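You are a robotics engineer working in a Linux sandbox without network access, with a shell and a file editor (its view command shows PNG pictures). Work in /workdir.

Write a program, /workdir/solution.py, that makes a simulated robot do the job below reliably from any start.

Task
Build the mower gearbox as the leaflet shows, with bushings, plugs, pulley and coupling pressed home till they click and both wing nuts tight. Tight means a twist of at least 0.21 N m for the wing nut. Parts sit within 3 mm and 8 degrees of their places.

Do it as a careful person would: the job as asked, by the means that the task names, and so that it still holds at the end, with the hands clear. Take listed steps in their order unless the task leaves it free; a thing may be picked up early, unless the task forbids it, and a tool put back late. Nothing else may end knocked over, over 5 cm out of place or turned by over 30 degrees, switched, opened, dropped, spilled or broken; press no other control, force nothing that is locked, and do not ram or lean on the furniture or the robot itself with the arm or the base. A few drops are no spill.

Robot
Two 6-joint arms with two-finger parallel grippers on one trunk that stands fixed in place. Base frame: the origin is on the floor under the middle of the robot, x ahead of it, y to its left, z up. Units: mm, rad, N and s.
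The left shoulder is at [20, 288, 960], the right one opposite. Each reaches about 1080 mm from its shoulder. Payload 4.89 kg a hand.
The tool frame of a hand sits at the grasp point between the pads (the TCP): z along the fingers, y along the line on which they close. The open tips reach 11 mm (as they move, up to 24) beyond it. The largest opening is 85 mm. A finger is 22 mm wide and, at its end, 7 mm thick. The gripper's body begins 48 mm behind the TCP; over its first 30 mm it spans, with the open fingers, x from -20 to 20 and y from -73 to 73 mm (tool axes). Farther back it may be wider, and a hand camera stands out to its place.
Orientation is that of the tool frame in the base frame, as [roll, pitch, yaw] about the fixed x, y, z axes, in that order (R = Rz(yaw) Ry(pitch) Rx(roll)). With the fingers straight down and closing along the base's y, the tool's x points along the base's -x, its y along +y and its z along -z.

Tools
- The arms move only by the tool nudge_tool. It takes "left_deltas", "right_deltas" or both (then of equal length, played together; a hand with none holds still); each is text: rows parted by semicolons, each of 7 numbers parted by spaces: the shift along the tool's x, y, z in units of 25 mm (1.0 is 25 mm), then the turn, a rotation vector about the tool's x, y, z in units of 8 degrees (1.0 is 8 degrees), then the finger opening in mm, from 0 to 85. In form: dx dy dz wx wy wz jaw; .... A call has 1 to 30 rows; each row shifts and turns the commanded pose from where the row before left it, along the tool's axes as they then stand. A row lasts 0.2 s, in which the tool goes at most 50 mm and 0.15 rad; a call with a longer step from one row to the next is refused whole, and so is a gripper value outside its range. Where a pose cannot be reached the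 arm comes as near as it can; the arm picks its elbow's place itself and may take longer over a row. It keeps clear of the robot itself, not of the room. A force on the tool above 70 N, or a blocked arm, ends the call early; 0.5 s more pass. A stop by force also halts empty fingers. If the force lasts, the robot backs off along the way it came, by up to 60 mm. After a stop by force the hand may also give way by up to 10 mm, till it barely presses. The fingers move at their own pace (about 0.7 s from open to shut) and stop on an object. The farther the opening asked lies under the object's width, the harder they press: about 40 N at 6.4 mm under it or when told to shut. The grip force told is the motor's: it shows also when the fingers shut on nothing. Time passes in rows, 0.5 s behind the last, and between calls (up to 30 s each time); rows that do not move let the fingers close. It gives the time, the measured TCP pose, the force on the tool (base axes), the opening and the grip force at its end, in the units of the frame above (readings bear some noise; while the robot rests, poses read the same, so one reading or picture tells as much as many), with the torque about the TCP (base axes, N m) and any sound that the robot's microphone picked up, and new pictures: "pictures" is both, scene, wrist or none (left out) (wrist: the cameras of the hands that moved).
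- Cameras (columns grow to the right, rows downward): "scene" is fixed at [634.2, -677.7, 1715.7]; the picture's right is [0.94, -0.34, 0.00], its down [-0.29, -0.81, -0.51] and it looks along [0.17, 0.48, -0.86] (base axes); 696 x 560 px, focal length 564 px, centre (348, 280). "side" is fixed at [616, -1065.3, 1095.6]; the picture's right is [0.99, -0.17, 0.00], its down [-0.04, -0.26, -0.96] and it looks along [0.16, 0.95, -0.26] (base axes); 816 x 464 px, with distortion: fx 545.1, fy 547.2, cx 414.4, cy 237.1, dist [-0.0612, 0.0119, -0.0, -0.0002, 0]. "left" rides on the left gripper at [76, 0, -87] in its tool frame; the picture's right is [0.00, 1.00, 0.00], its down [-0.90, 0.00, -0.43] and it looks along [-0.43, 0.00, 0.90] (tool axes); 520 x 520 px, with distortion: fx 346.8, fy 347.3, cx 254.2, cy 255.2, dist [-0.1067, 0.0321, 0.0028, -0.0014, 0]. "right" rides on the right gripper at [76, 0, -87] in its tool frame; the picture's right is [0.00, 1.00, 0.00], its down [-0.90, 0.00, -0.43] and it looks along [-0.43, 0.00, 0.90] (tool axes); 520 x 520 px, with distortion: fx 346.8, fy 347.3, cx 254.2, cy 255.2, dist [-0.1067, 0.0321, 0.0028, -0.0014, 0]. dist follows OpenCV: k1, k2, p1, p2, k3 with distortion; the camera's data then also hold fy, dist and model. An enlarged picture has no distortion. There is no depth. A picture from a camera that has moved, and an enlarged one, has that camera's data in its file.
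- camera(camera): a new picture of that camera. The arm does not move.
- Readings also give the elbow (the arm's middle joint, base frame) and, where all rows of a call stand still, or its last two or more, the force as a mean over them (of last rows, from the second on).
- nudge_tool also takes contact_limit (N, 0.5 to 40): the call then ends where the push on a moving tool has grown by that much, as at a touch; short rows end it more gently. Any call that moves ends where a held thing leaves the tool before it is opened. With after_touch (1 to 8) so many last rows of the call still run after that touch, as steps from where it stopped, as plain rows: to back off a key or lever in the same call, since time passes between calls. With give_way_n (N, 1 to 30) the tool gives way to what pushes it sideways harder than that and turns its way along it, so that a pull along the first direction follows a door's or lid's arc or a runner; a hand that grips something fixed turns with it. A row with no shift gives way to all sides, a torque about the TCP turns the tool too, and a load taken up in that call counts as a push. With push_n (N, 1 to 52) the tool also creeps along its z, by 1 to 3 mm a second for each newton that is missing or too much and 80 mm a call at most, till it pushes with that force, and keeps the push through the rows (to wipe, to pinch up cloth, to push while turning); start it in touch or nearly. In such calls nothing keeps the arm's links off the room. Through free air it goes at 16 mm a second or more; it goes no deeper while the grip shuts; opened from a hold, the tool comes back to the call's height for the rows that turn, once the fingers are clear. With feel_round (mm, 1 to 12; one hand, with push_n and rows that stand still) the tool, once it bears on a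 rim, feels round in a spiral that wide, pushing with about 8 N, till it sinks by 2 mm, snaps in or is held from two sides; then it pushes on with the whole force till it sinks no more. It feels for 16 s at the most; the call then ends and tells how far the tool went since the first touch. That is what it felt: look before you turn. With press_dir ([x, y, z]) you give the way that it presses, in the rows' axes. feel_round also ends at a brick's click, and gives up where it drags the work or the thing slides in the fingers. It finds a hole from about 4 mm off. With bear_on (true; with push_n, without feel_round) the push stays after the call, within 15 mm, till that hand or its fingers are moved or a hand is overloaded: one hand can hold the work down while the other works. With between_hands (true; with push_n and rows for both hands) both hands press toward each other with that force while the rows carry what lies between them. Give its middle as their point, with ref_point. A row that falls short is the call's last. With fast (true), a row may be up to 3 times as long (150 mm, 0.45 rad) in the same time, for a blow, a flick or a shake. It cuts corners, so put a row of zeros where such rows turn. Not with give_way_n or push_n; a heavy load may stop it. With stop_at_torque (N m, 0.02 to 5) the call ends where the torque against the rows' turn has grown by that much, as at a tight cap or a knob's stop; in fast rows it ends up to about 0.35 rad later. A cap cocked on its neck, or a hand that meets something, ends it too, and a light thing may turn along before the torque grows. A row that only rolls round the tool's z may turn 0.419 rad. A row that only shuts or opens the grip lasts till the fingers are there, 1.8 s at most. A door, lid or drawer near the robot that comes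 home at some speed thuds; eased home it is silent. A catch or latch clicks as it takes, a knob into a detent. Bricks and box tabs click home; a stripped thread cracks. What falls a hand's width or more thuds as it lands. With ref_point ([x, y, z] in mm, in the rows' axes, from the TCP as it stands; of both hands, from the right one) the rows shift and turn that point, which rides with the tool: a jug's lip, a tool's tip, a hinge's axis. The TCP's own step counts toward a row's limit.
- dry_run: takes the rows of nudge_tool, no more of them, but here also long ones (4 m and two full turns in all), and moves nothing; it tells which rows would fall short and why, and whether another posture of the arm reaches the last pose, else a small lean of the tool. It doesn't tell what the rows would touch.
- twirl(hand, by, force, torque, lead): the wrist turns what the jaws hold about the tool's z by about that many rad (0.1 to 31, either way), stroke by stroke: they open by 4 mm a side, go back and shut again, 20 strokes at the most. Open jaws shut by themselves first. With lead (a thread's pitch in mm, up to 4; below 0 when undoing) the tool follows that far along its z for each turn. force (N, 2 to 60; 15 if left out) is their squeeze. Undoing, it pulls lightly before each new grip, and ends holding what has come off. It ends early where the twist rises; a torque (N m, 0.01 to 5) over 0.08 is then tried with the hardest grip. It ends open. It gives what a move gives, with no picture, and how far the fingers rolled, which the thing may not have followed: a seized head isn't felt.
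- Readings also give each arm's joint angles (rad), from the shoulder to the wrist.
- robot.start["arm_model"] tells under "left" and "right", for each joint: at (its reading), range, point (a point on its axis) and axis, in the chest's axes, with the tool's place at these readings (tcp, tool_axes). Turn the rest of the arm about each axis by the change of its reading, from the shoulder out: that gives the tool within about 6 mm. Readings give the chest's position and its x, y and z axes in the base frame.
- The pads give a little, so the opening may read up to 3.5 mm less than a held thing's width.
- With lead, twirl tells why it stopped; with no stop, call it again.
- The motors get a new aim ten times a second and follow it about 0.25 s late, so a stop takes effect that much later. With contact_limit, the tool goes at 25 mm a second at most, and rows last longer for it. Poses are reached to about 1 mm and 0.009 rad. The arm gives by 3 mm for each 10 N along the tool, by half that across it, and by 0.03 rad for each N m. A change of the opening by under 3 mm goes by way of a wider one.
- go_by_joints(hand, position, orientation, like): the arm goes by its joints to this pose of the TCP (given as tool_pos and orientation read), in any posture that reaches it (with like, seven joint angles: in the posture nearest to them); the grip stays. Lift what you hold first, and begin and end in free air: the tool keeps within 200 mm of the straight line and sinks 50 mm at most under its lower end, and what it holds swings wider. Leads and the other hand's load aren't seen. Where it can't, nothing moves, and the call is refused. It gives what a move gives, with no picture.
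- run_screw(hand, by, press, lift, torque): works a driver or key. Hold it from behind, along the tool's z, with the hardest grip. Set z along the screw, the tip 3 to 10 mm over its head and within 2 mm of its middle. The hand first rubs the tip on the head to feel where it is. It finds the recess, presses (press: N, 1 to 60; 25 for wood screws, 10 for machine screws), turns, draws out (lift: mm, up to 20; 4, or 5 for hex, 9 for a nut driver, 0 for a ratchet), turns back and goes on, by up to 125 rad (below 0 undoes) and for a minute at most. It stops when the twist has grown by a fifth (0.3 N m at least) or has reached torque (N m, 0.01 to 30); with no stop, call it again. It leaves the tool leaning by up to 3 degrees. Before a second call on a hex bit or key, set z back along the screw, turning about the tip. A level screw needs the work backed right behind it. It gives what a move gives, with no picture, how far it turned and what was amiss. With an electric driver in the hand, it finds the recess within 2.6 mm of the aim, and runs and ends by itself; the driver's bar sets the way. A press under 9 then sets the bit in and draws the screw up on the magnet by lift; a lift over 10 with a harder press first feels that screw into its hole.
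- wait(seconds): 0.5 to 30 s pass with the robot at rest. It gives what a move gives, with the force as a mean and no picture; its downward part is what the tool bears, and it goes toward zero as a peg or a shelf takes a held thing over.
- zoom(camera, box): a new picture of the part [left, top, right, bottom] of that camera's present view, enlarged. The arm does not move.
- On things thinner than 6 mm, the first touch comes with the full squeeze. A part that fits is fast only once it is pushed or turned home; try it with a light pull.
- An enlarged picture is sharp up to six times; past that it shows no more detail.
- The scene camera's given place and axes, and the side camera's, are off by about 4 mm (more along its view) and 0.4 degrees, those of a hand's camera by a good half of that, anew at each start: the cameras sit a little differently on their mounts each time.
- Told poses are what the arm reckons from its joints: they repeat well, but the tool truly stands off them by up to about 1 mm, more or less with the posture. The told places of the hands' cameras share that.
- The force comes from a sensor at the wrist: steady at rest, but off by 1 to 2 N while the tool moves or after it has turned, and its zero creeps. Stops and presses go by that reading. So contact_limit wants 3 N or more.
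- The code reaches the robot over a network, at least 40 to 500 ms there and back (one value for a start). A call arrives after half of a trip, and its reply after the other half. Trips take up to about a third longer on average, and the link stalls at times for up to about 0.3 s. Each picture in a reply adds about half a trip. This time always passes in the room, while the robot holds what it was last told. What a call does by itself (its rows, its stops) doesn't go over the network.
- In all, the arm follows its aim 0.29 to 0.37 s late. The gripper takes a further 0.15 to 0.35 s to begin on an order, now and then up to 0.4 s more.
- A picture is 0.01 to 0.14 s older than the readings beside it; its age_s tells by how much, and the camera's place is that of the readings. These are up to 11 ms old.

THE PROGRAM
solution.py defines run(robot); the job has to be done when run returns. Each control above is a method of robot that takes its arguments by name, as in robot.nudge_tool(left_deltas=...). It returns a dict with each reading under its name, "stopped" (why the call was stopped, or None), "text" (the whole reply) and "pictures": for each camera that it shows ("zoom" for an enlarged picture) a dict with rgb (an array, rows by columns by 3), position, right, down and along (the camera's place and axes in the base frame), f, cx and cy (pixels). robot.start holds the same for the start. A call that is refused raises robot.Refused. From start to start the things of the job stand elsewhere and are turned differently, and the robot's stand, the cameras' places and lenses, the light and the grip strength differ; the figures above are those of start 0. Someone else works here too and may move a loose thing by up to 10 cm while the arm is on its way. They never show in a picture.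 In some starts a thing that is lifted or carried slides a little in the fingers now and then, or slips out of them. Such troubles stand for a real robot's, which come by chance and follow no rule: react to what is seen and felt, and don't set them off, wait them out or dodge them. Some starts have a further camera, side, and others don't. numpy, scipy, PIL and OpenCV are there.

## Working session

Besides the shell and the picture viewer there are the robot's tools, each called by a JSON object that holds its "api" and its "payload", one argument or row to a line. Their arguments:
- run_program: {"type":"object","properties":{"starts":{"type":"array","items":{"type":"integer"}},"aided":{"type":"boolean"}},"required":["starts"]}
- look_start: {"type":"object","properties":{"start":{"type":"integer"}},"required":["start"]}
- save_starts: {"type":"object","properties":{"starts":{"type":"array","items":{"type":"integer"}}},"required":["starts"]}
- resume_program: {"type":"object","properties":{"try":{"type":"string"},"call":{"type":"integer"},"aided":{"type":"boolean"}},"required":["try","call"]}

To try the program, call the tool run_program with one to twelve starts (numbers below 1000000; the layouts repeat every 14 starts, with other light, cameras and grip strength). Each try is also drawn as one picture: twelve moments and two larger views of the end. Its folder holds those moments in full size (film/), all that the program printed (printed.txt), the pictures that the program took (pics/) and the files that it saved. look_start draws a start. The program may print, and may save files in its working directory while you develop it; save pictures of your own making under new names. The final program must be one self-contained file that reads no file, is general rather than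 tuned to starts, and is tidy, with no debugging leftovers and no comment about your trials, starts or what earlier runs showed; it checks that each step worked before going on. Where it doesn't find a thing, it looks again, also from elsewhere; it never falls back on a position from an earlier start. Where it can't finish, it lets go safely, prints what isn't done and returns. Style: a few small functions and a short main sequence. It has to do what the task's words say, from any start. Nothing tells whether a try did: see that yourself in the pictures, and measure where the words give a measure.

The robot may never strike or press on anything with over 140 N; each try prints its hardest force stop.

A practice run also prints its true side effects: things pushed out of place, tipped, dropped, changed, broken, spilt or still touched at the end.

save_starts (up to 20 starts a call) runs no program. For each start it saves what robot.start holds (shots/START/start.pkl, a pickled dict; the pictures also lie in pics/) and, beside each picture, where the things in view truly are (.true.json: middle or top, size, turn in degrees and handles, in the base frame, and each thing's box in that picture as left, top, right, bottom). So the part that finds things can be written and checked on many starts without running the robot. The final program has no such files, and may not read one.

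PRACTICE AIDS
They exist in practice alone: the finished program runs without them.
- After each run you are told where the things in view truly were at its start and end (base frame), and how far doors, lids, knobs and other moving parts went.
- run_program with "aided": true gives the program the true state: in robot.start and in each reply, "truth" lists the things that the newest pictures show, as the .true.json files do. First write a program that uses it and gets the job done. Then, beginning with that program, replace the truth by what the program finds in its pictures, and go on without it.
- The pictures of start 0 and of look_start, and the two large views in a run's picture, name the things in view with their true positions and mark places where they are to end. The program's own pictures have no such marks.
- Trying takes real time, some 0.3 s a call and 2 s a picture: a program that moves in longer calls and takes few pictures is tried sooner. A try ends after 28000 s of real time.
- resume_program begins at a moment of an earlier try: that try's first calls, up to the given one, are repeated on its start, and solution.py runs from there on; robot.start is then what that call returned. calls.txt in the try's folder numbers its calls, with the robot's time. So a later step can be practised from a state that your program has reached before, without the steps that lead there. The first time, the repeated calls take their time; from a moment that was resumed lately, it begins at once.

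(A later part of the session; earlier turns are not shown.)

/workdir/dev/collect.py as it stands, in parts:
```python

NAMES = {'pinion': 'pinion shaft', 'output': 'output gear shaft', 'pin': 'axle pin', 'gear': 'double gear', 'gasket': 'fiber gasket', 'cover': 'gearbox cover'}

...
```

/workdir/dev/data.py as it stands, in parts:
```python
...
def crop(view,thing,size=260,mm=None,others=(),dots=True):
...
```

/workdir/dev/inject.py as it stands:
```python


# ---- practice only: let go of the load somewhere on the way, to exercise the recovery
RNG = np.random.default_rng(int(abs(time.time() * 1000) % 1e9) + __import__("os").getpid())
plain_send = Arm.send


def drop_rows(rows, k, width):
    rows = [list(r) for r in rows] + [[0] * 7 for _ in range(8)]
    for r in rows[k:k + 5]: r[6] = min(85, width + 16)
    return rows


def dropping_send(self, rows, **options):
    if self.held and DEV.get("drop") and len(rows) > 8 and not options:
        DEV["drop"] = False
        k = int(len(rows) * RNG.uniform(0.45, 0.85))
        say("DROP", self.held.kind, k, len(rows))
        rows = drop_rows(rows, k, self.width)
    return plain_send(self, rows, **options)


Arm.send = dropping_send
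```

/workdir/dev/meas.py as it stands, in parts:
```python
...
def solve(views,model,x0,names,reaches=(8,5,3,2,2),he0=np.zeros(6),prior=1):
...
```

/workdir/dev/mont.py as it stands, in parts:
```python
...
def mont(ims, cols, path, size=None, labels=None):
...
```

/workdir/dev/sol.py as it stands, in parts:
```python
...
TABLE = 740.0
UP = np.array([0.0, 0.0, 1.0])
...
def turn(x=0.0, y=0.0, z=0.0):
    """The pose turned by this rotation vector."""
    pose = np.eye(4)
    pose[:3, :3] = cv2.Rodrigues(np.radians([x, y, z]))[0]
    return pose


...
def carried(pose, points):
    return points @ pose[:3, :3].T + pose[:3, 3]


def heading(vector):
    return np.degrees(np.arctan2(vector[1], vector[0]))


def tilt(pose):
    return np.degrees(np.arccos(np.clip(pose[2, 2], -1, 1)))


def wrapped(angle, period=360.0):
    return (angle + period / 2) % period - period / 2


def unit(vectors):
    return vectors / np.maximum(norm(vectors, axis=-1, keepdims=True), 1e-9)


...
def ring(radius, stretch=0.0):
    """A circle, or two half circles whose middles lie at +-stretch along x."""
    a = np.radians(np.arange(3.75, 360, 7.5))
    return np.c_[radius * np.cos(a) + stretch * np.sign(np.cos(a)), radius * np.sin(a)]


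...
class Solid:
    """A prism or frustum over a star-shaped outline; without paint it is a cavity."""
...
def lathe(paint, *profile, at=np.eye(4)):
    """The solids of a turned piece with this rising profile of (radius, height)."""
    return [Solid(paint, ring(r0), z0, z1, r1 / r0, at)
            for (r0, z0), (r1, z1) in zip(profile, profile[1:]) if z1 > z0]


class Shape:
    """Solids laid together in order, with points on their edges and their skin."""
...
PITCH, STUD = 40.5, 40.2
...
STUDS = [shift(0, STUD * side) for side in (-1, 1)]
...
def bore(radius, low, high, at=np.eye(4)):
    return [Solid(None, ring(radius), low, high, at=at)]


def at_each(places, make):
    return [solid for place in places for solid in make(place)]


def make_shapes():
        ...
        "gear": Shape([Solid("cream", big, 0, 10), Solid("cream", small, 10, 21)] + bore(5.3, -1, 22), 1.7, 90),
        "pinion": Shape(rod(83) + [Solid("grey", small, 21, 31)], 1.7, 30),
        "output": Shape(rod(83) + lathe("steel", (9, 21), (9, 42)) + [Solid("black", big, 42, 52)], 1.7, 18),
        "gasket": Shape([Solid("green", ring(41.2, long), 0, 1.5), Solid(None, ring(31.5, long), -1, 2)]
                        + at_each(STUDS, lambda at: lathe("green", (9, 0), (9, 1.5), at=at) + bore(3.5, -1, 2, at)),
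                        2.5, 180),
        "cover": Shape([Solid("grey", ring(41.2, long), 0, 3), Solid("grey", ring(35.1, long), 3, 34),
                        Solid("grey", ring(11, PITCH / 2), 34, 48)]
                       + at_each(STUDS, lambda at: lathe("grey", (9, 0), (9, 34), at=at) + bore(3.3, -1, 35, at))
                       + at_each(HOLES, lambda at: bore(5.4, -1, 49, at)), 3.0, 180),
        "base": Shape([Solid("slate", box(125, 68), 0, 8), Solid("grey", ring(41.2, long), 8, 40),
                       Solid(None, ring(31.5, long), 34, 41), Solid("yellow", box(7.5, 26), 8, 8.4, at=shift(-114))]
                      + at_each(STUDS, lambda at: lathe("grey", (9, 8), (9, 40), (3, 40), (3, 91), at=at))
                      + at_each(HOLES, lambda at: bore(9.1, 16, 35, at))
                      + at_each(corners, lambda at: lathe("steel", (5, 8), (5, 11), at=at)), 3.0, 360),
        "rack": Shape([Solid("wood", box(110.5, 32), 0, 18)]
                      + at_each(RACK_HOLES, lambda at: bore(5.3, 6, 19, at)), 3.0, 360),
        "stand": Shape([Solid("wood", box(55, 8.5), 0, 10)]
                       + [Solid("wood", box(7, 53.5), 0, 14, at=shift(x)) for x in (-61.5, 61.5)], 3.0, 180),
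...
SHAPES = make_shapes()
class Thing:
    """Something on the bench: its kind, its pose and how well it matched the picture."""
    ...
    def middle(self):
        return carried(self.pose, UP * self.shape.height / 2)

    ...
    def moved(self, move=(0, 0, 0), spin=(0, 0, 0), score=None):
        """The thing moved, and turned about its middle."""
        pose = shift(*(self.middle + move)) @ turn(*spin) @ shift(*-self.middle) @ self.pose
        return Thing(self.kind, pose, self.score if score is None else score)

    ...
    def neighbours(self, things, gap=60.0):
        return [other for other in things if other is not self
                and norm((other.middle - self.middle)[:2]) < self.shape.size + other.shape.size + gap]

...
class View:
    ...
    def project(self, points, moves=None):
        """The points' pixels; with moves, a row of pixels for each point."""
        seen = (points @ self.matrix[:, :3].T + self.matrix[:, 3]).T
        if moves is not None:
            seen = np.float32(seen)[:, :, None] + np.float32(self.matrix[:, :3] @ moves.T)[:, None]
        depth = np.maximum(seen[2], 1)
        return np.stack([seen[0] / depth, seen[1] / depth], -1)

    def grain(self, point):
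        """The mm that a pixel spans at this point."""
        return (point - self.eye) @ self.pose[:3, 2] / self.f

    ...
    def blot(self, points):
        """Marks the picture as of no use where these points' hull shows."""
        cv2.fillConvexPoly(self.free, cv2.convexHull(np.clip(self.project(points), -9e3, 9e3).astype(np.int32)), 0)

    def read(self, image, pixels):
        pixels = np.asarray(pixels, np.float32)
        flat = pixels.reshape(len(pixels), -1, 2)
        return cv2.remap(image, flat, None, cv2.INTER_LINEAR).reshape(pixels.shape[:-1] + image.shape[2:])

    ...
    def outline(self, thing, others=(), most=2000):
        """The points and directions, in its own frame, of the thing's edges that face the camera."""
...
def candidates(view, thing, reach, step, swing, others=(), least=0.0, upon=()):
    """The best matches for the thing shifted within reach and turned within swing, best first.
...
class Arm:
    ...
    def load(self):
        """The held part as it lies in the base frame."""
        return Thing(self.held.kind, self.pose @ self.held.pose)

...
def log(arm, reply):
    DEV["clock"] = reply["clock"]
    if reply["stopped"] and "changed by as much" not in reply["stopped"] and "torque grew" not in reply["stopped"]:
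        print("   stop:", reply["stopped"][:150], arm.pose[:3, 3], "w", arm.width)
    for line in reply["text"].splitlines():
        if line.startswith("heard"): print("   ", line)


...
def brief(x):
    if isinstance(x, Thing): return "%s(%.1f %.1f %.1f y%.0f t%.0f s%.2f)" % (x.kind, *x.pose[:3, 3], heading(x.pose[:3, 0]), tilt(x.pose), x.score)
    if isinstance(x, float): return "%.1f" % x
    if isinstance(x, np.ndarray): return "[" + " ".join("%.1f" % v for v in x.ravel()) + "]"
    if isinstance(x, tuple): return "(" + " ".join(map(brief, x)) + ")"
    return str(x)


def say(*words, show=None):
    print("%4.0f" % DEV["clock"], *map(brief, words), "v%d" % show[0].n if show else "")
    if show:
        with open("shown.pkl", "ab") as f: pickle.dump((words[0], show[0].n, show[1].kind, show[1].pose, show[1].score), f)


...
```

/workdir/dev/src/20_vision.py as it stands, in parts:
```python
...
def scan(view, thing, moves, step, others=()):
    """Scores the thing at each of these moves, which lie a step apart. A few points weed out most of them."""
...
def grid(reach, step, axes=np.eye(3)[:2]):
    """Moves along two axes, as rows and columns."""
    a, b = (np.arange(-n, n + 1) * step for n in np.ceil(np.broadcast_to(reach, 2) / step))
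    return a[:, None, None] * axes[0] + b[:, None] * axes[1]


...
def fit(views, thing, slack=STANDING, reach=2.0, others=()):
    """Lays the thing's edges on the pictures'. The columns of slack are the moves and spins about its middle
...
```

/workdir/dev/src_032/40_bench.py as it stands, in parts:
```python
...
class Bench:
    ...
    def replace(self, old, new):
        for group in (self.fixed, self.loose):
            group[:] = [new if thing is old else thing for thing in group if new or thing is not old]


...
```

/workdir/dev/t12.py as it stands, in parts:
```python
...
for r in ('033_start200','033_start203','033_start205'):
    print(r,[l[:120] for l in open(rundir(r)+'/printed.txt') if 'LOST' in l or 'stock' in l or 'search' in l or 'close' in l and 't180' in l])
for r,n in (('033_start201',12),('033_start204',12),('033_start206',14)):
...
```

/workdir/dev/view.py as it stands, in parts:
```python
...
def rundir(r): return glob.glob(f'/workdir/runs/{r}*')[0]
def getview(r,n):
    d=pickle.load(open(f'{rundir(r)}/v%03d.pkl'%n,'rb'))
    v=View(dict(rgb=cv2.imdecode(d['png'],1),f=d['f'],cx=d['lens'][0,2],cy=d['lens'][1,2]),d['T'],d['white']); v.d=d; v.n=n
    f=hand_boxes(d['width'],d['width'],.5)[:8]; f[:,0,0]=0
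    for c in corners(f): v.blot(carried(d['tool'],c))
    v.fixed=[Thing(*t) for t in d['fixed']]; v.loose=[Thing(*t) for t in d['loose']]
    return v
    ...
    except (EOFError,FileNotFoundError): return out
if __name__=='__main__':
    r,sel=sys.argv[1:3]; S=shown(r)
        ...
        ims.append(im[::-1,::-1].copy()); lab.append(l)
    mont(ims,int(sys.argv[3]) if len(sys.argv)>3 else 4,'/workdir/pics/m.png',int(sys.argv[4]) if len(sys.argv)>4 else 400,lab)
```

```bash
cd /workdir/dev; export OMP_NUM_THREADS=1 OPENBLAS_NUM_THREADS=1; cp src_033/../sol.py /dev/null
cat > cases.py <<'E'
from view import *
TN={'pinion':'pinion shaft','output':'output gear shaft','pin':'axle pin','gear':'double gear','gasket':'fiber gasket','cover':'gearbox cover'}
def cases():
    out=[]
    for s in range(300,308):
        r=f'034_start{s}'
        for l in open(rundir(r)+'/printed.txt'):
            w=l.replace('[','').replace(']','').split()
            if len(w)>9 and w[1]=='CASE': out.append(dict(r=r,kind=w[2],a=int(w[3]),b=int(w[4]),c=np.array(w[5:8],float),yaw=float(w[8]),tilt=float(w[9])))
    return out
def truth_in(v,c):
    T=[t for t in v.d['truth'] if t['name']==TN[c['kind']]]
    return min(T,key=lambda t:norm(np.array(t['centre'])-c['c'])) if T else None
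if __name__=='__main__':
    C=cases(); ims=[];lab=[]
    for i,c in enumerate(C):
        if c['kind'] not in sys.argv[1:]: continue
        tr=[truth_in(getview(c['r'],n),c) for n in range(c['a'],c['b']+1)]
        drift=[round(norm(np.array(t['centre'])-c['c'])) if t else None for t in tr]
        v=getview(c['r'],c['b']); ims.append(v.rgb[::-1,::-1].copy()); lab.append(f"{i} {c['kind']} t{c['tilt']:.0f} {drift}")
    mont(ims,8,'/workdir/pics/m.png',250,lab); print(len(C))
E
python3 cases.py pin pinion output
```

```text
64
```

View /workdir/pics/m.png

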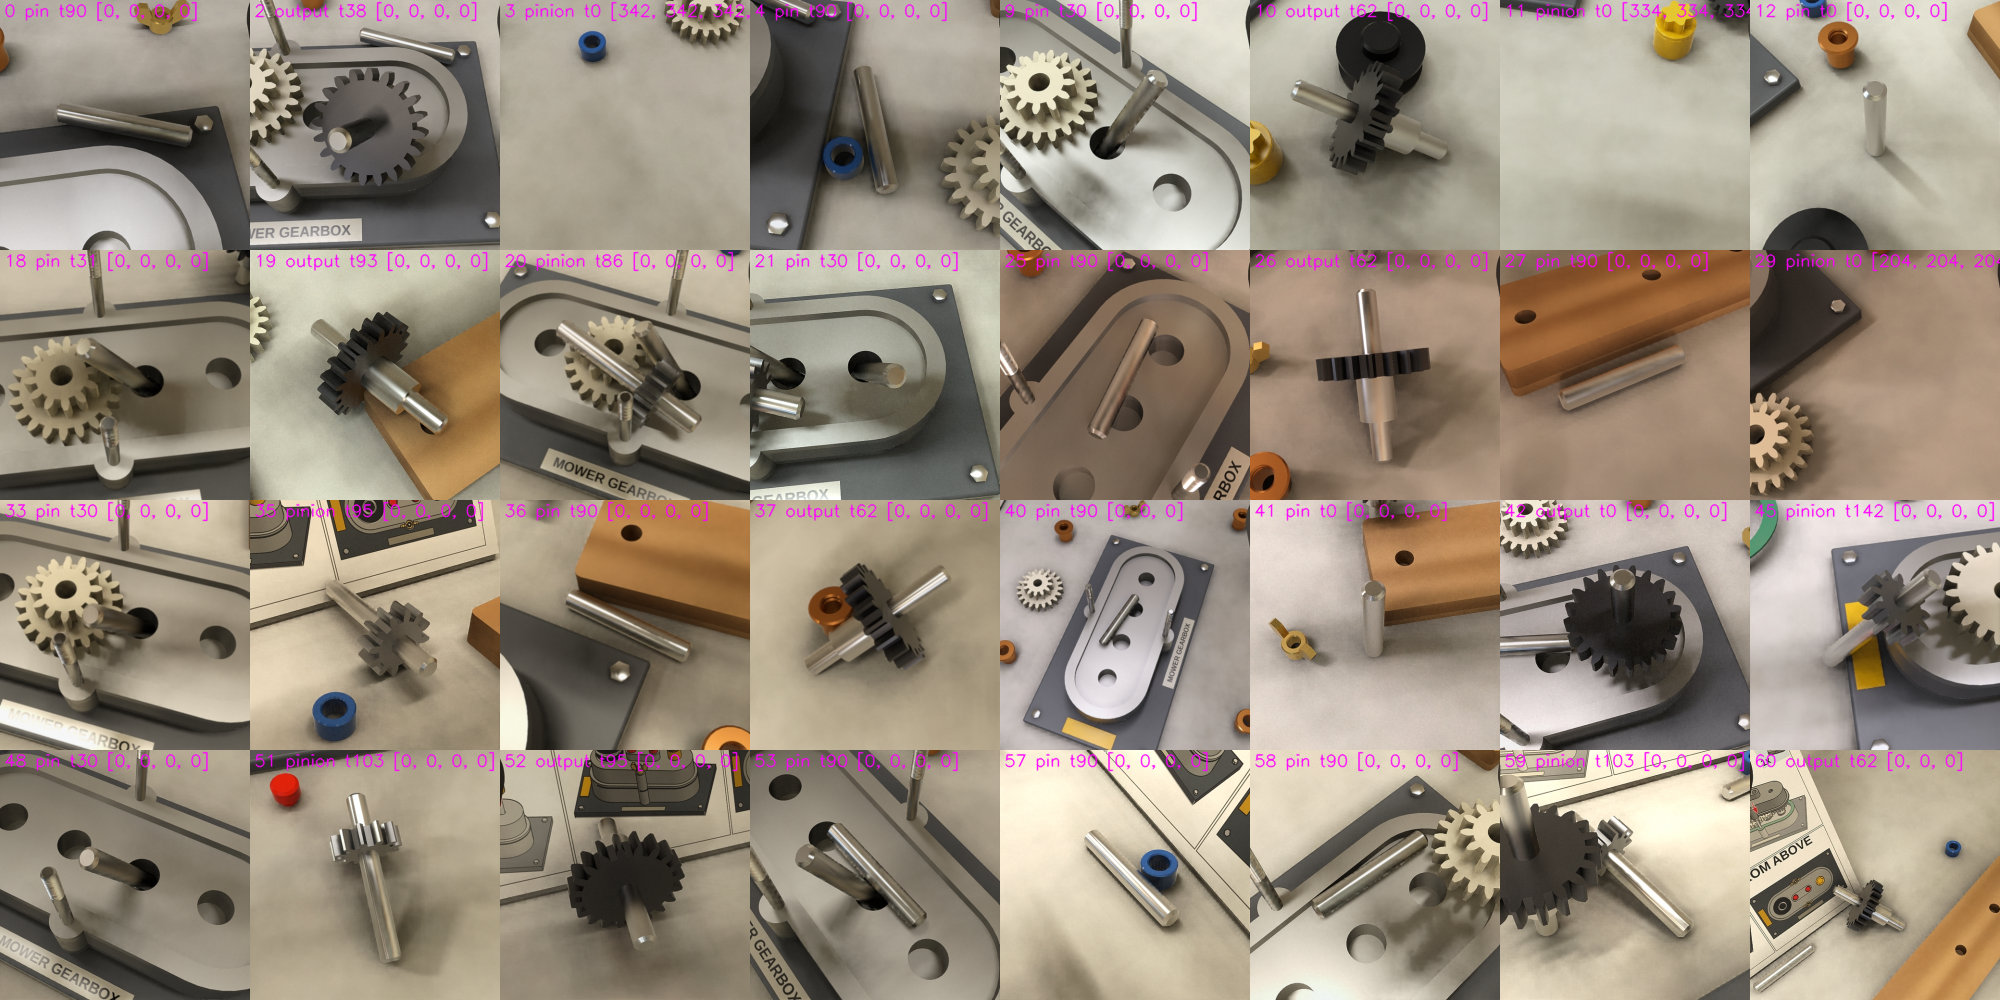

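```bash
cd /workdir/dev; export OMP_NUM_THREADS=1 OPENBLAS_NUM_THREADS=1; cat > label.py <<'E'
from cases import *
from multiprocessing import Pool
C=cases()
def work(i):
    c=C[i]; V=[getview(c['r'],n) for n in range(c['a'],c['b']+1)]
    t=truth_in(V[-1],c)
    if norm(np.array(t['centre'])-c['c'])>3: return None
    k=c['kind']; sh=SHAPES[k]; G=[]
    for h in np.arange(0,360,4 if c['tilt']%180>3 else 360):
        base=turn(z=h)@turn(y=c['tilt'])
        if k in('gasket','cover'):
            rolls=[min(np.arange(0,360,1.),key=lambda r:abs(wrapped(heading((base@turn(z=r))[:3,0])-c['yaw'])))]
        else: rolls=[0] if not sh.symmetry else np.arange(0,sh.symmetry,6) if c['tilt']%180<4 else np.arange(0,min(sh.symmetry,30),9)
        for r in rolls:
            g=Thing(k,base@turn(z=r)); g=g.moved(c['c']-g.middle)
            g.score=sum(scan(v,g,grid(1,1).reshape(-1,3),1.2).max() for v in V); G.append(g)
    G.sort(key=lambda g:-g.score)
    F=[fit(V[::-1],g,np.diag([.7,.7,.7,1,1,3]),2,g.neighbours(V[0].fixed,0)) for g in G[:6]]
    f=max(F,key=lambda g:g.score); print(i,brief(f),brief(f.middle-c['c']),c['tilt'],flush=True); return f.pose
if __name__=='__main__':
    L=Pool(2).map(work,range(len(C)),1); pickle.dump(L,open('labels.pkl','wb'))
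    ims=[];lab=[]
    for i,(c,p) in enumerate(zip(C,L)):
        if p is None: continue
        v=getview(c['r'],c['b']); ims.append(crop(v,Thing(c['kind'],p),200)); lab.append(str(i))
    mont(ims,10,'/workdir/pics/m.png',200,lab)
E
time python3 label.py | sort -n | awk '{print $1,$2,$6,$7,$8,$9,$10,$11}' | sed 's/([0-9.]*//' | paste - - - | cut -c1-200
```

```text
0 pin t90 s0.52) [-0.5 0.3 -0.7] 90.0	1 gear t7 s0.59) [-0.2 0.5 -0.6] 7.0	2 output t38 s0.52) [-1.2 0.9 0.3] 38.0
4 pin t90 s0.52) [-0.8 -0.0 0.2] 90.0	5 gear t0 s0.57) [-0.7 0.5 0.4] 0.0	6 gasket t25 s0.67) [-1.1 0.8 -0.5] 25.0
7 cover t0 s0.72) [-0.8 0.3 -1.8] 0.0	8 gear t0 s0.59) [1.0 0.5 0.0] 0.0	9 pin t30 s0.63) [0.7 -0.2 0.1] 30.0
10 output t62 s0.49) [0.7 0.6 -0.4] 62.0	12 pin t0 s0.61) [0.4 -0.3 -0.3] 0.0	13 gear t0 s0.53) [0.7 0.1 0.0] 0.0
14 cover t17 s0.69) [0.4 -0.6 -1.2] 16.0	15 gasket t19 s0.67) [0.3 0.1 -1.0] 19.0	17 gear t0 s0.59) [0.1 -0.1 0.3] 0.0
18 pin t31 s0.59) [0.0 0.1 0.3] 31.0	19 output t93 s0.49) [0.7 -0.8 -0.3] 93.0	20 pinion t86 s0.41) [-0.0 -0.9 -0.4] 86.0
21 pin t30 s0.70) [-0.3 -0.5 0.5] 30.0	22 cover t26 s0.62) [-0.1 -0.4 -0.3] 26.0	23 gasket t13 s0.67) [0.4 -0.5 -0.5] 13.0
25 pin t92 s0.39) [-0.1 -0.0 -0.3] 90.0	26 output t61 s0.52) [-0.8 0.0 -1.3] 62.0	27 pin t91 s0.35) [-0.2 -0.5 -1.3] 90.0
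28 gear t0 s0.51) [-1.1 -0.1 -1.1] 0.0	30 gasket t0 s0.77) [-1.5 -1.3 -0.8] 0.0	31 cover t30 s0.64) [-0.9 -1.1 -0.4] 30.0
33 pin t30 s0.55) [0.2 0.1 0.3] 30.0	34 gear t0 s0.51) [0.2 -0.6 0.3] 0.0	35 pinion t95 s0.49) [-0.2 -1.0 -0.3] 95.0
36 pin t90 s0.51) [0.2 -0.9 -1.2] 90.0	37 output t62 s0.45) [-0.1 -1.0 0.3] 62.0	38 cover t5 s0.72) [0.0 -0.4 -0.2] 4.0
39 gasket t27 s0.71) [0.0 -0.5 -0.5] 27.0	40 pin t90 s0.68) [-0.8 0.2 -0.4] 90.0	41 pin t0 s0.50) [-0.4 0.4 -0.7] 0.0
42 output t0 s0.55) [0.0 0.5 -0.6] 0.0	43 gear t62 s0.50) [-0.8 0.5 -0.1] 62.0	44 gear t180 s0.58) [-0.4 0.3 -0.2] 180.0
45 pinion t142 s0.54) [-0.7 0.3 0.2] 142.0	46 gasket t13 s0.74) [-0.5 0.6 -1.9] 14.0	47 cover t31 s0.67) [-0.2 -0.1 -1.4] 31.0
48 pin t31 s0.68) [0.5 0.1 -0.3] 30.0	49 gear t0 s0.58) [0.2 -0.1 -0.6] 0.0	50 gear t0 s0.51) [0.1 0.3 -1.6] 0.0
51 pinion t104 s0.53) [1.1 0.4 -1.7] 103.0	52 output t95 s0.45) [-0.7 0.6 -0.8] 95.0	53 pin t90 s0.58) [0.6 0.4 -1.1] 90.0
54 gasket t22 s0.75) [0.7 0.7 -1.8] 22.0	55 cover t179 s0.61) [0.7 1.0 -1.7] 179.0	56 gear t0 s0.61) [0.9 -0.7 0.3] 0.0
57 pin t91 s0.53) [0.4 -0.3 -0.5] 90.0	58 pin t90 s0.53) [0.7 0.2 0.0] 90.0	59 pinion t103 s0.40) [1.0 -0.4 0.1] 103.0
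60 output t62 s0.55) [1.0 -0.6 0.1] 62.0	61 gear t0 s0.57) [0.5 -0.3 -0.2] 0.0	62 cover t6 s0.77) [0.7 -0.3 -1.0] 6.0
63 gasket t24 s0.67) [0.5 -0.5 -0.7] 24.0		
real	1m56.757s
user	3m46.244s
sys	0m2.110s
```

View /workdir/pics/m.png

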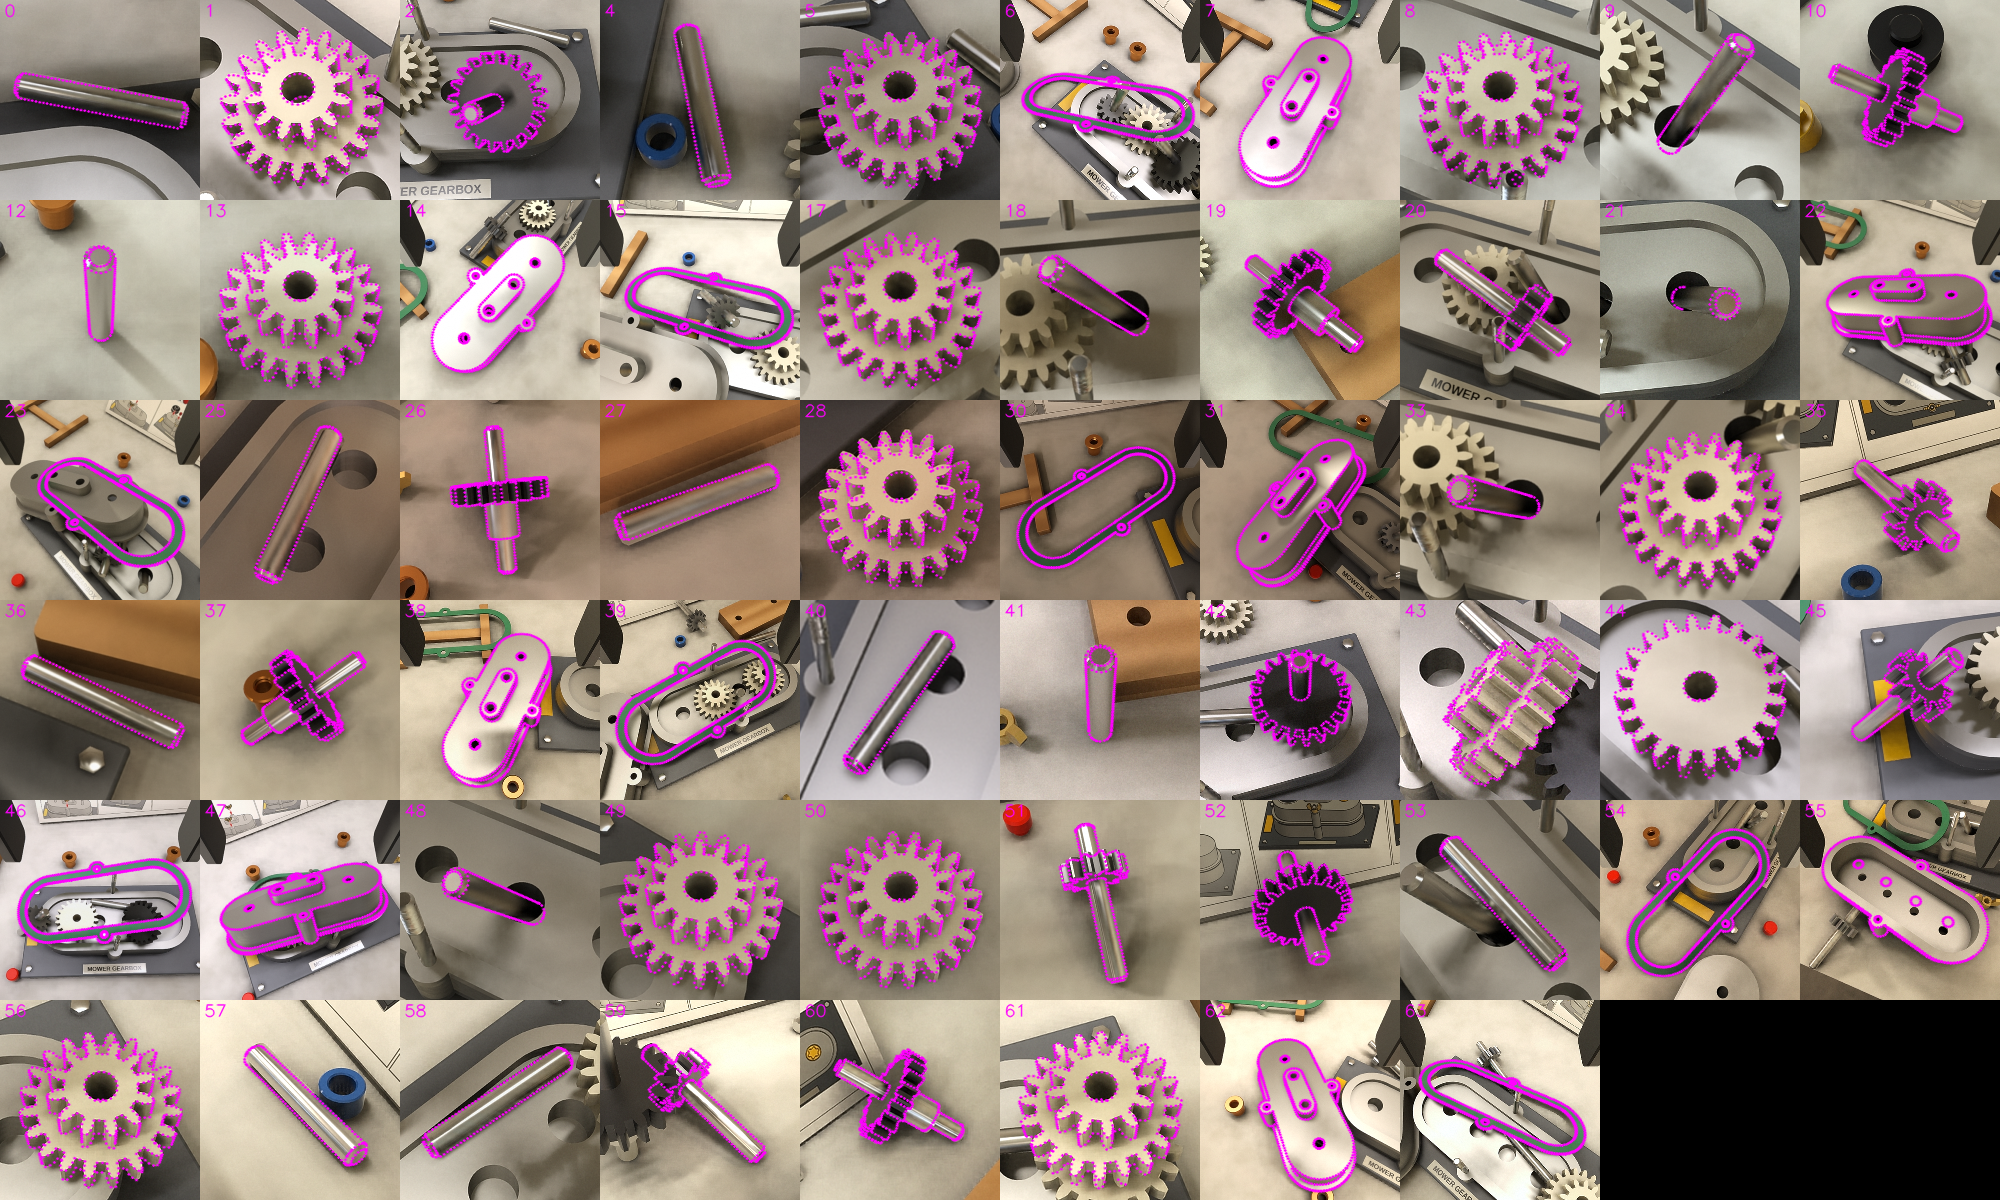

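```bash
cd /workdir/dev; export OMP_NUM_THREADS=1 OPENBLAS_NUM_THREADS=1; cat > t13.py <<'E'
from cases import *
import time,cProfile,pstats
C=cases(); L=pickle.load(open('labels.pkl','rb'))
def scene(i):
    c=C[i]; V=[getview(c['r'],n) for n in range(c['a'],c['b']+1)]
    known=V[0].fixed+V[0].loose
    for j in range(i):
        if C[j]['r']==c['r'] and L[j] is not None:
            t=truth_in(V[0],C[j])
            if t is None or norm(np.array(t['centre'])-C[j]['c'])<3: known.append(Thing(C[j]['kind'],L[j]))
    v=V[0]; d=v.pose[:3,:3]@np.linalg.solve(v.lens,[260,260,1]); cell=v.eye+d*(TABLE-v.eye[2])/d[2]
    return V[:-1],V[-1],known,cell,Thing(c['kind'],L[i])
def axerr(a,b):
    d=a.pose[:3,2]@b.pose[:3,2]
    if a.shape.two_way or a.kind=='gasket': d=abs(d)
    return np.degrees(np.arccos(np.clip(d,-1,1)))
if __name__=='__main__':
    V,close,known,cell,T=scene(35)
    M=grid(135,3).reshape(-1,3)
    p=cProfile.Profile(); p.enable()
    for k in range(100): scan(V[0],T.moved(spin=UP*k),M,3)
    p.disable(); pstats.Stats(p).sort_stats('cumtime').print_stats(14)
    # the cover's inside
    V,close,known,cell,T=scene(55)
    for u in ((298,250),): pass
    for d in (28,29,30,31,32):
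        import sol
        s=Shape(SHAPES['cover'].solids+[Solid(None,ring(31.5,1.5*PITCH),-1,d)],3.0,180); SHAPES['c2']=s
        print(d,fit([close]+V,Thing('c2',T.pose),np.diag([.7,.7,.7,1,1,3]),2).score)
E
python3 t13.py | grep -v "^$" | cut -c1-150
```

```text
         97070 function calls (96870 primitive calls) in 2.846 seconds
   Ordered by: cumulative time
   List reduced from 158 to 14 due to restriction <14>
   ncalls  tottime  percall  cumtime  percall filename:lineno(function)
      100    0.024    0.000    2.812    0.028 /workdir/dev/sol.py:498(scan)
      200    0.181    0.001    2.100    0.010 /workdir/dev/sol.py:510(rate)
      800    0.020    0.000    1.209    0.002 /workdir/dev/sol.py:404(read)
      800    1.175    0.001    1.175    0.001 {remap}
      600    0.360    0.001    0.493    0.001 /workdir/dev/sol.py:384(project)
      200    0.016    0.000    0.478    0.002 /workdir/dev/sol.py:433(paint_share)
      200    0.069    0.000    0.360    0.002 /workdir/dev/sol.py:238(hides)
      100    0.015    0.000    0.349    0.003 /workdir/dev/sol.py:438(outline)
      200    0.009    0.000    0.310    0.002 {built-in method builtins.sum}
      600    0.032    0.000    0.301    0.001 /workdir/dev/sol.py:436(<genexpr>)
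      400    0.011    0.000    0.249    0.001 /workdir/dev/sol.py:169(filled)
     1600    0.149    0.000    0.234    0.000 /workdir/dev/sol.py:139(holds)
      100    0.009    0.000    0.183    0.002 /workdir/dev/sol.py:450(patches)
      100    0.001    0.000    0.157    0.002 /workdir/dev/sol.py:348(hides)
28 0.7244883992761042
29 0.7566838027351177
30 0.7750072775512873
31 0.7816152090696311
32 0.770980965250097
```

```bash
cd /workdir/dev; export OMP_NUM_THREADS=1 OPENBLAS_NUM_THREADS=1; python3 - <<'E'
p='src/10_shapes.py'; s=open(p).read()
s=s.replace('''                       + at_each(STUDS, lambda at: lathe("grey", (9, 0), (9, 34), at=at) + bore(3.3, -1, 35, at))
''','''                       + at_each(STUDS, lambda at: lathe("grey", (9, 0), (9, 34), at=at) + bore(3.3, -1, 35, at))
                       + [Solid(None, ring(31.5, long), -1, 31)]
''')
open(p,'w').write(s)
E
cat src/[0-9]*.py > sol.py
cat > t14.py <<'E'
from t13 import *
from multiprocessing import Pool
def discount(view,known):
    for thing in known:
        if thing.kind=='leaflet': view.blot(thing.points()); continue
        points=carried(thing.pose,view.outline(thing,thing.neighbours(known,0),4000)[0])
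        for (u,v),g in zip(view.project(points),view.grain(points)):
            if g>0.05 and abs(u)+abs(v)<3000: cv2.circle(view.free,(round(u),round(v)),round(1.8/g),0,-1)
def attitudes(shape):
    d=max(15,min(30,450/shape.size)); top=90 if shape.two_way else 180
    return [turn(y=t) for t in np.linspace(0,top,round(top/d)+1)]
def work(i):
    if L[i] is None: return
    V,close,known,cell,T=scene(i); k=T.kind
    t0=time.process_time(); out=[]
    for v in V:
        discount(v,known); G=[]
        for a in attitudes(T.shape):
            t=Thing(k,a); t=t.moved(cell+UP*(t.middle[2]-t.points()[:,2].min())-t.middle)
            G+=candidates(v,t,75,3,t.period/2,least=.05,upon=[x for x in known if x.kind!='leaflet'])[:4]
        G.sort(key=lambda g:-g.score)
        def near(g): 
            w=unit(T.middle-v.eye); d=g.middle-T.middle
            return norm(d-w*(d@w))<8 and axerr(g,T)<30
        r=[n for n,g in enumerate(G) if near(g)]
        wrong=[g.score for g in G if norm((g.middle-T.middle)[:2])>45]
        out.append('%s(%.2f|%.2f|%.2f)'%(r[0] if r else '-',G[r[0]].score if r else 0,G[0].score if G else 0,wrong[0] if wrong else 0))
    print(i,k,'t%.0f'%tilt(T.pose),*out,'true',*['%.2f'%scan(v,T,np.zeros((1,3)),3)[0] for v in V],'%.0fs'%(time.process_time()-t0),flush=True)
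if __name__=='__main__':
    Pool(2).map(work,[i for i,c in enumerate(C) if c['kind'] in sys.argv[1:]],1)
E
time python3 t14.py pin pinion output gear | sort -k2,2 -k1,1n
```

```text
1 gear t7 17(0.21|0.32|0.32) 10(0.27|0.33|0.33) 5(0.29|0.33|0.33) true 0.23 0.20 0.21 15s
5 gear t0 17(0.21|0.32|0.29) 13(0.25|0.34|0.34) 20(0.20|0.38|0.38) true 0.23 0.27 0.16 15s
8 gear t0 22(0.18|0.28|0.28) 22(0.17|0.33|0.33) 14(0.22|0.38|0.38) true 0.15 0.16 0.26 15s
13 gear t0 6(0.28|0.31|0.31) 12(0.27|0.43|0.43) 11(0.24|0.45|0.45) true 0.25 0.22 0.25 15s
17 gear t0 0(0.27|0.27|0.25) 11(0.22|0.35|0.35) 10(0.24|0.27|0.27) true 0.22 0.23 0.25 17s
28 gear t0 22(0.17|0.27|0.27) 17(0.20|0.30|0.30) 10(0.21|0.27|0.25) true 0.24 0.23 0.22 13s
34 gear t0 33(0.17|0.30|0.30) 35(0.17|0.38|0.38) 10(0.26|0.34|0.34) true 0.16 0.19 0.21 13s
43 gear t62 -(0.00|0.30|0.28) 15(0.21|0.37|0.37) -(0.00|0.38|0.38) true 0.09 0.30 0.25 13s
44 gear t180 0(0.37|0.37|0.35) 18(0.20|0.39|0.39) 21(0.18|0.34|0.34) true 0.28 0.19 0.20 14s
49 gear t0 9(0.24|0.30|0.30) 14(0.22|0.31|0.31) 10(0.21|0.31|0.31) true 0.19 0.25 0.17 15s
50 gear t0 20(0.17|0.26|0.26) 20(0.19|0.29|0.25) 4(0.22|0.26|0.26) true 0.22 0.28 0.21 15s
56 gear t0 8(0.24|0.36|0.36) 15(0.21|0.38|0.38) 1(0.26|0.27|0.27) true 0.20 0.19 0.18 13s
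61 gear t0 18(0.22|0.34|0.34) 22(0.18|0.38|0.38) 18(0.20|0.41|0.41) true 0.17 0.18 0.20 14s
2 output t38 22(0.18|0.27|0.27) 31(0.14|0.34|0.34) 17(0.17|0.32|0.32) true 0.27 0.17 0.29 19s
10 output t62 -(0.00|0.21|0.17) 1(0.27|0.27|0.27) 26(0.11|0.20|0.19) true 0.20 0.28 0.17 19s
19 output t93 -(0.00|0.21|0.21) 9(0.20|0.34|0.34) 0(0.35|0.35|0.20) true 0.15 0.17 0.32 17s
26 output t61 0(0.34|0.34|0.20) 0(0.42|0.42|0.16) -(0.00|0.20|0.14) true 0.38 0.47 0.13 16s
37 output t62 -(0.00|0.23|0.16) -(0.00|0.21|0.18) 0(0.34|0.34|0.11) true 0.19 0.01 0.34 14s
42 output t0 -(0.00|0.28|0.25) 23(0.15|0.32|0.32) 29(0.15|0.29|0.29) true 0.19 0.26 0.25 16s
52 output t95 -(0.00|0.31|0.31) 6(0.28|0.35|0.35) 2(0.25|0.26|0.25) true 0.06 0.31 0.28 16s
60 output t62 0(0.41|0.41|0.29) 0(0.40|0.40|0.37) true 0.34 0.43 11s
0 pin t90 0(0.38|0.38|0.33) 5(0.40|0.47|0.47) 15(0.27|0.39|0.39) true 0.16 0.26 0.14 7s
4 pin t90 0(0.54|0.54|0.42) 4(0.46|0.55|0.47) 15(0.36|0.54|0.52) true 0.24 0.24 0.10 8s
9 pin t30 1(0.46|0.46|0.46) 10(0.38|0.45|0.45) -(0.00|0.45|0.45) true 0.26 0.25 0.22 8s
12 pin t0 0(0.44|0.44|0.39) 3(0.42|0.45|0.45) 1(0.48|0.51|0.37) true 0.50 0.37 0.53 8s
18 pin t31 -(0.00|0.45|0.45) -(0.00|0.47|0.38) -(0.00|0.62|0.40) true 0.43 0.09 0.24 8s
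21 pin t30 -(0.00|0.45|0.45) -(0.00|0.45|0.45) 24(0.34|0.45|0.45) true 0.33 0.38 0.10 7s
25 pin t92 -(0.00|0.43|0.41) 7(0.43|0.61|0.61) 2(0.44|0.46|0.46) true 0.36 0.31 0.35 7s
27 pin t91 0(0.51|0.51|0.41) 1(0.46|0.49|0.42) 4(0.39|0.52|0.38) true 0.35 0.25 0.34 7s
33 pin t30 -(0.00|0.55|0.46) -(0.00|0.56|0.48) -(0.00|0.58|0.46) true 0.22 0.11 0.29 6s
36 pin t90 2(0.51|0.61|0.61) 1(0.54|0.59|0.59) 0(0.49|0.49|0.45) true 0.14 0.14 0.13 6s
40 pin t90 8(0.39|0.43|0.43) 5(0.43|0.51|0.43) true 0.50 0.47 4s
41 pin t0 15(0.29|0.43|0.38) 11(0.34|0.49|0.49) 26(0.20|0.43|0.43) true 0.33 0.37 0.17 6s
48 pin t31 13(0.30|0.33|0.33) 8(0.37|0.44|0.38) 19(0.28|0.45|0.27) true 0.46 0.20 0.27 7s
53 pin t90 0(0.46|0.46|0.41) 7(0.46|0.55|0.55) 4(0.38|0.42|0.36) true 0.36 0.46 0.28 7s
57 pin t91 0(0.47|0.47|0.20) 8(0.36|0.48|0.37) 4(0.43|0.49|0.32) true 0.41 0.28 0.36 6s
58 pin t90 13(0.30|0.41|0.38) -(0.00|0.50|0.44) 1(0.46|0.57|0.37) true 0.35 0.36 0.25 7s
20 pinion t86 -(0.00|0.37|0.34) -(0.00|0.39|0.36) -(0.00|0.41|0.41) true 0.21 0.17 0.10 17s
35 pinion t95 -(0.00|0.39|0.30) 7(0.32|0.48|0.45) 2(0.36|0.38|0.33) true 0.16 0.20 0.28 13s
45 pinion t142 -(0.00|0.32|0.32) -(0.00|0.34|0.34) 20(0.22|0.35|0.35) true 0.20 0.11 0.09 16s
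51 pinion t104 -(0.00|0.29|0.29) 3(0.32|0.37|0.37) 5(0.28|0.32|0.32) true 0.13 0.34 0.35 16s
59 pinion t103 -(0.00|0.45|0.32) -(0.00|0.34|0.31) -(0.00|0.31|0.29) true 0.12 0.16 0.14 14s
real	4m21.244s
user	8m18.415s
sys	0m4.223s
```

```bash
cd /workdir/dev; export OMP_NUM_THREADS=1 OPENBLAS_NUM_THREADS=1; cat > t15.py <<'E'
from t14 import *
def sharp(v):
    hp=v.soft-cv2.GaussianBlur(v.soft,(0,0),2.5)
    gx,gy=(cv2.Sobel(hp,-1,a,1-a,scale=.125) for a in (1,0))
    g=np.sqrt((gx*gx+gy*gy).sum(2)); return g
if __name__=='__main__':
  ims=[];lab=[]
  for i in map(int,sys.argv[1:]):
    V,close,known,cell,T=scene(i); v=V[i%len(V)]; discount(v,known)
    g=sharp(v); n=np.median(g); a=np.clip(g/0.012,0,1); m=v.free
    im=(np.dstack([a*(.4+.6*m),a*m,a*m])*255).astype(np.uint8).copy(); u=v.project(T.middle).astype(int); cv2.circle(im,(int(u[0]),int(u[1])),75,(0,160,0),1)
    ims.append(im[::-1,::-1].copy()); lab.append('%d %s n%.4f'%(i,T.kind,n))
  mont(ims,4,'/workdir/pics/m.png',480,lab)
E
python3 t15.py 12 27 41 25 58 18 35 37 43 28 36 52
```

```text
(no output)
```

View /workdir/pics/m.png

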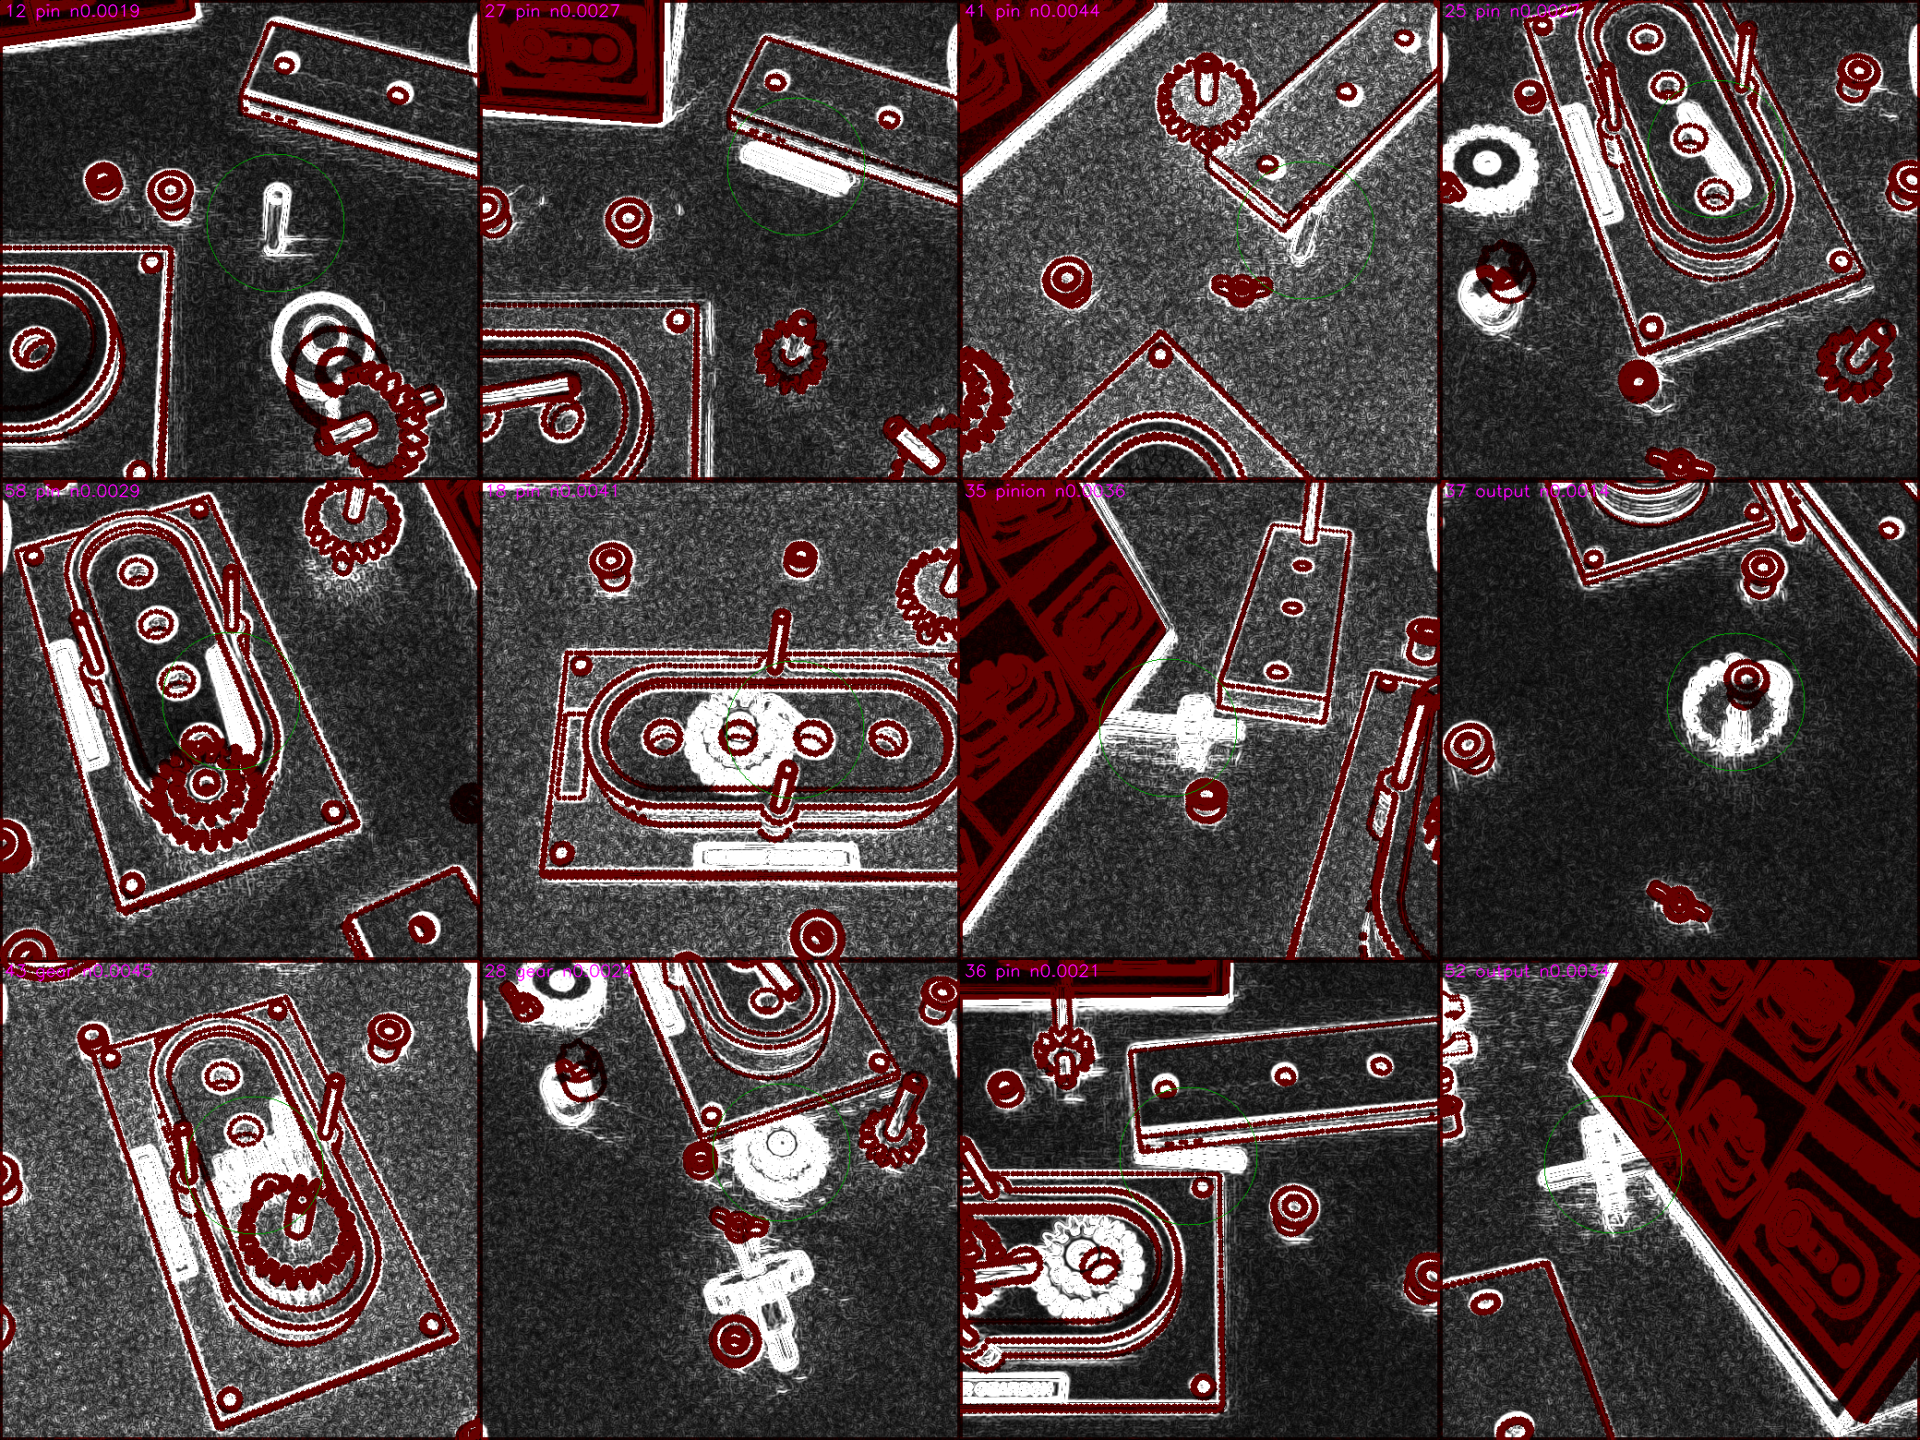

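```bash
cd /workdir/dev; export OMP_NUM_THREADS=1 OPENBLAS_NUM_THREADS=1; cat > t16.py <<'E'
from t13 import *
ims=[]
for i in (18,58,43):
    V,close,known,cell,T=scene(i); v=V[0]; B=known[0]
    x,y=np.meshgrid(np.arange(-130,130,.4),np.arange(-75,75,.4))
    P=carried(B.pose,np.stack([x,y,0*x+8],-1).reshape(-1,3)); u=v.project(P).reshape(*x.shape,2).astype(np.float32)
    im=cv2.remap(v.rgb,u,None,cv2.INTER_LINEAR); g=im.mean(2)
    for s in (slice(0,45),slice(330,375)):
        pass
    for X in range(-120,121,20): cv2.line(im,(int((X+130)/.4),0),(int((X+130)/.4),8 if X else 30),(255,0,255),1)
    for Y in range(-70,71,10): cv2.line(im,(0,int((Y+75)/.4)),(400 if abs(Y) in(50,60) else 10,int((Y+75)/.4)),(255,0,255),1)
    ims.append(im)
cv2.imwrite('/workdir/pics/m.png',np.hstack(ims)[...,::-1])
E
python3 t16.py
```

```text
(no output)
```

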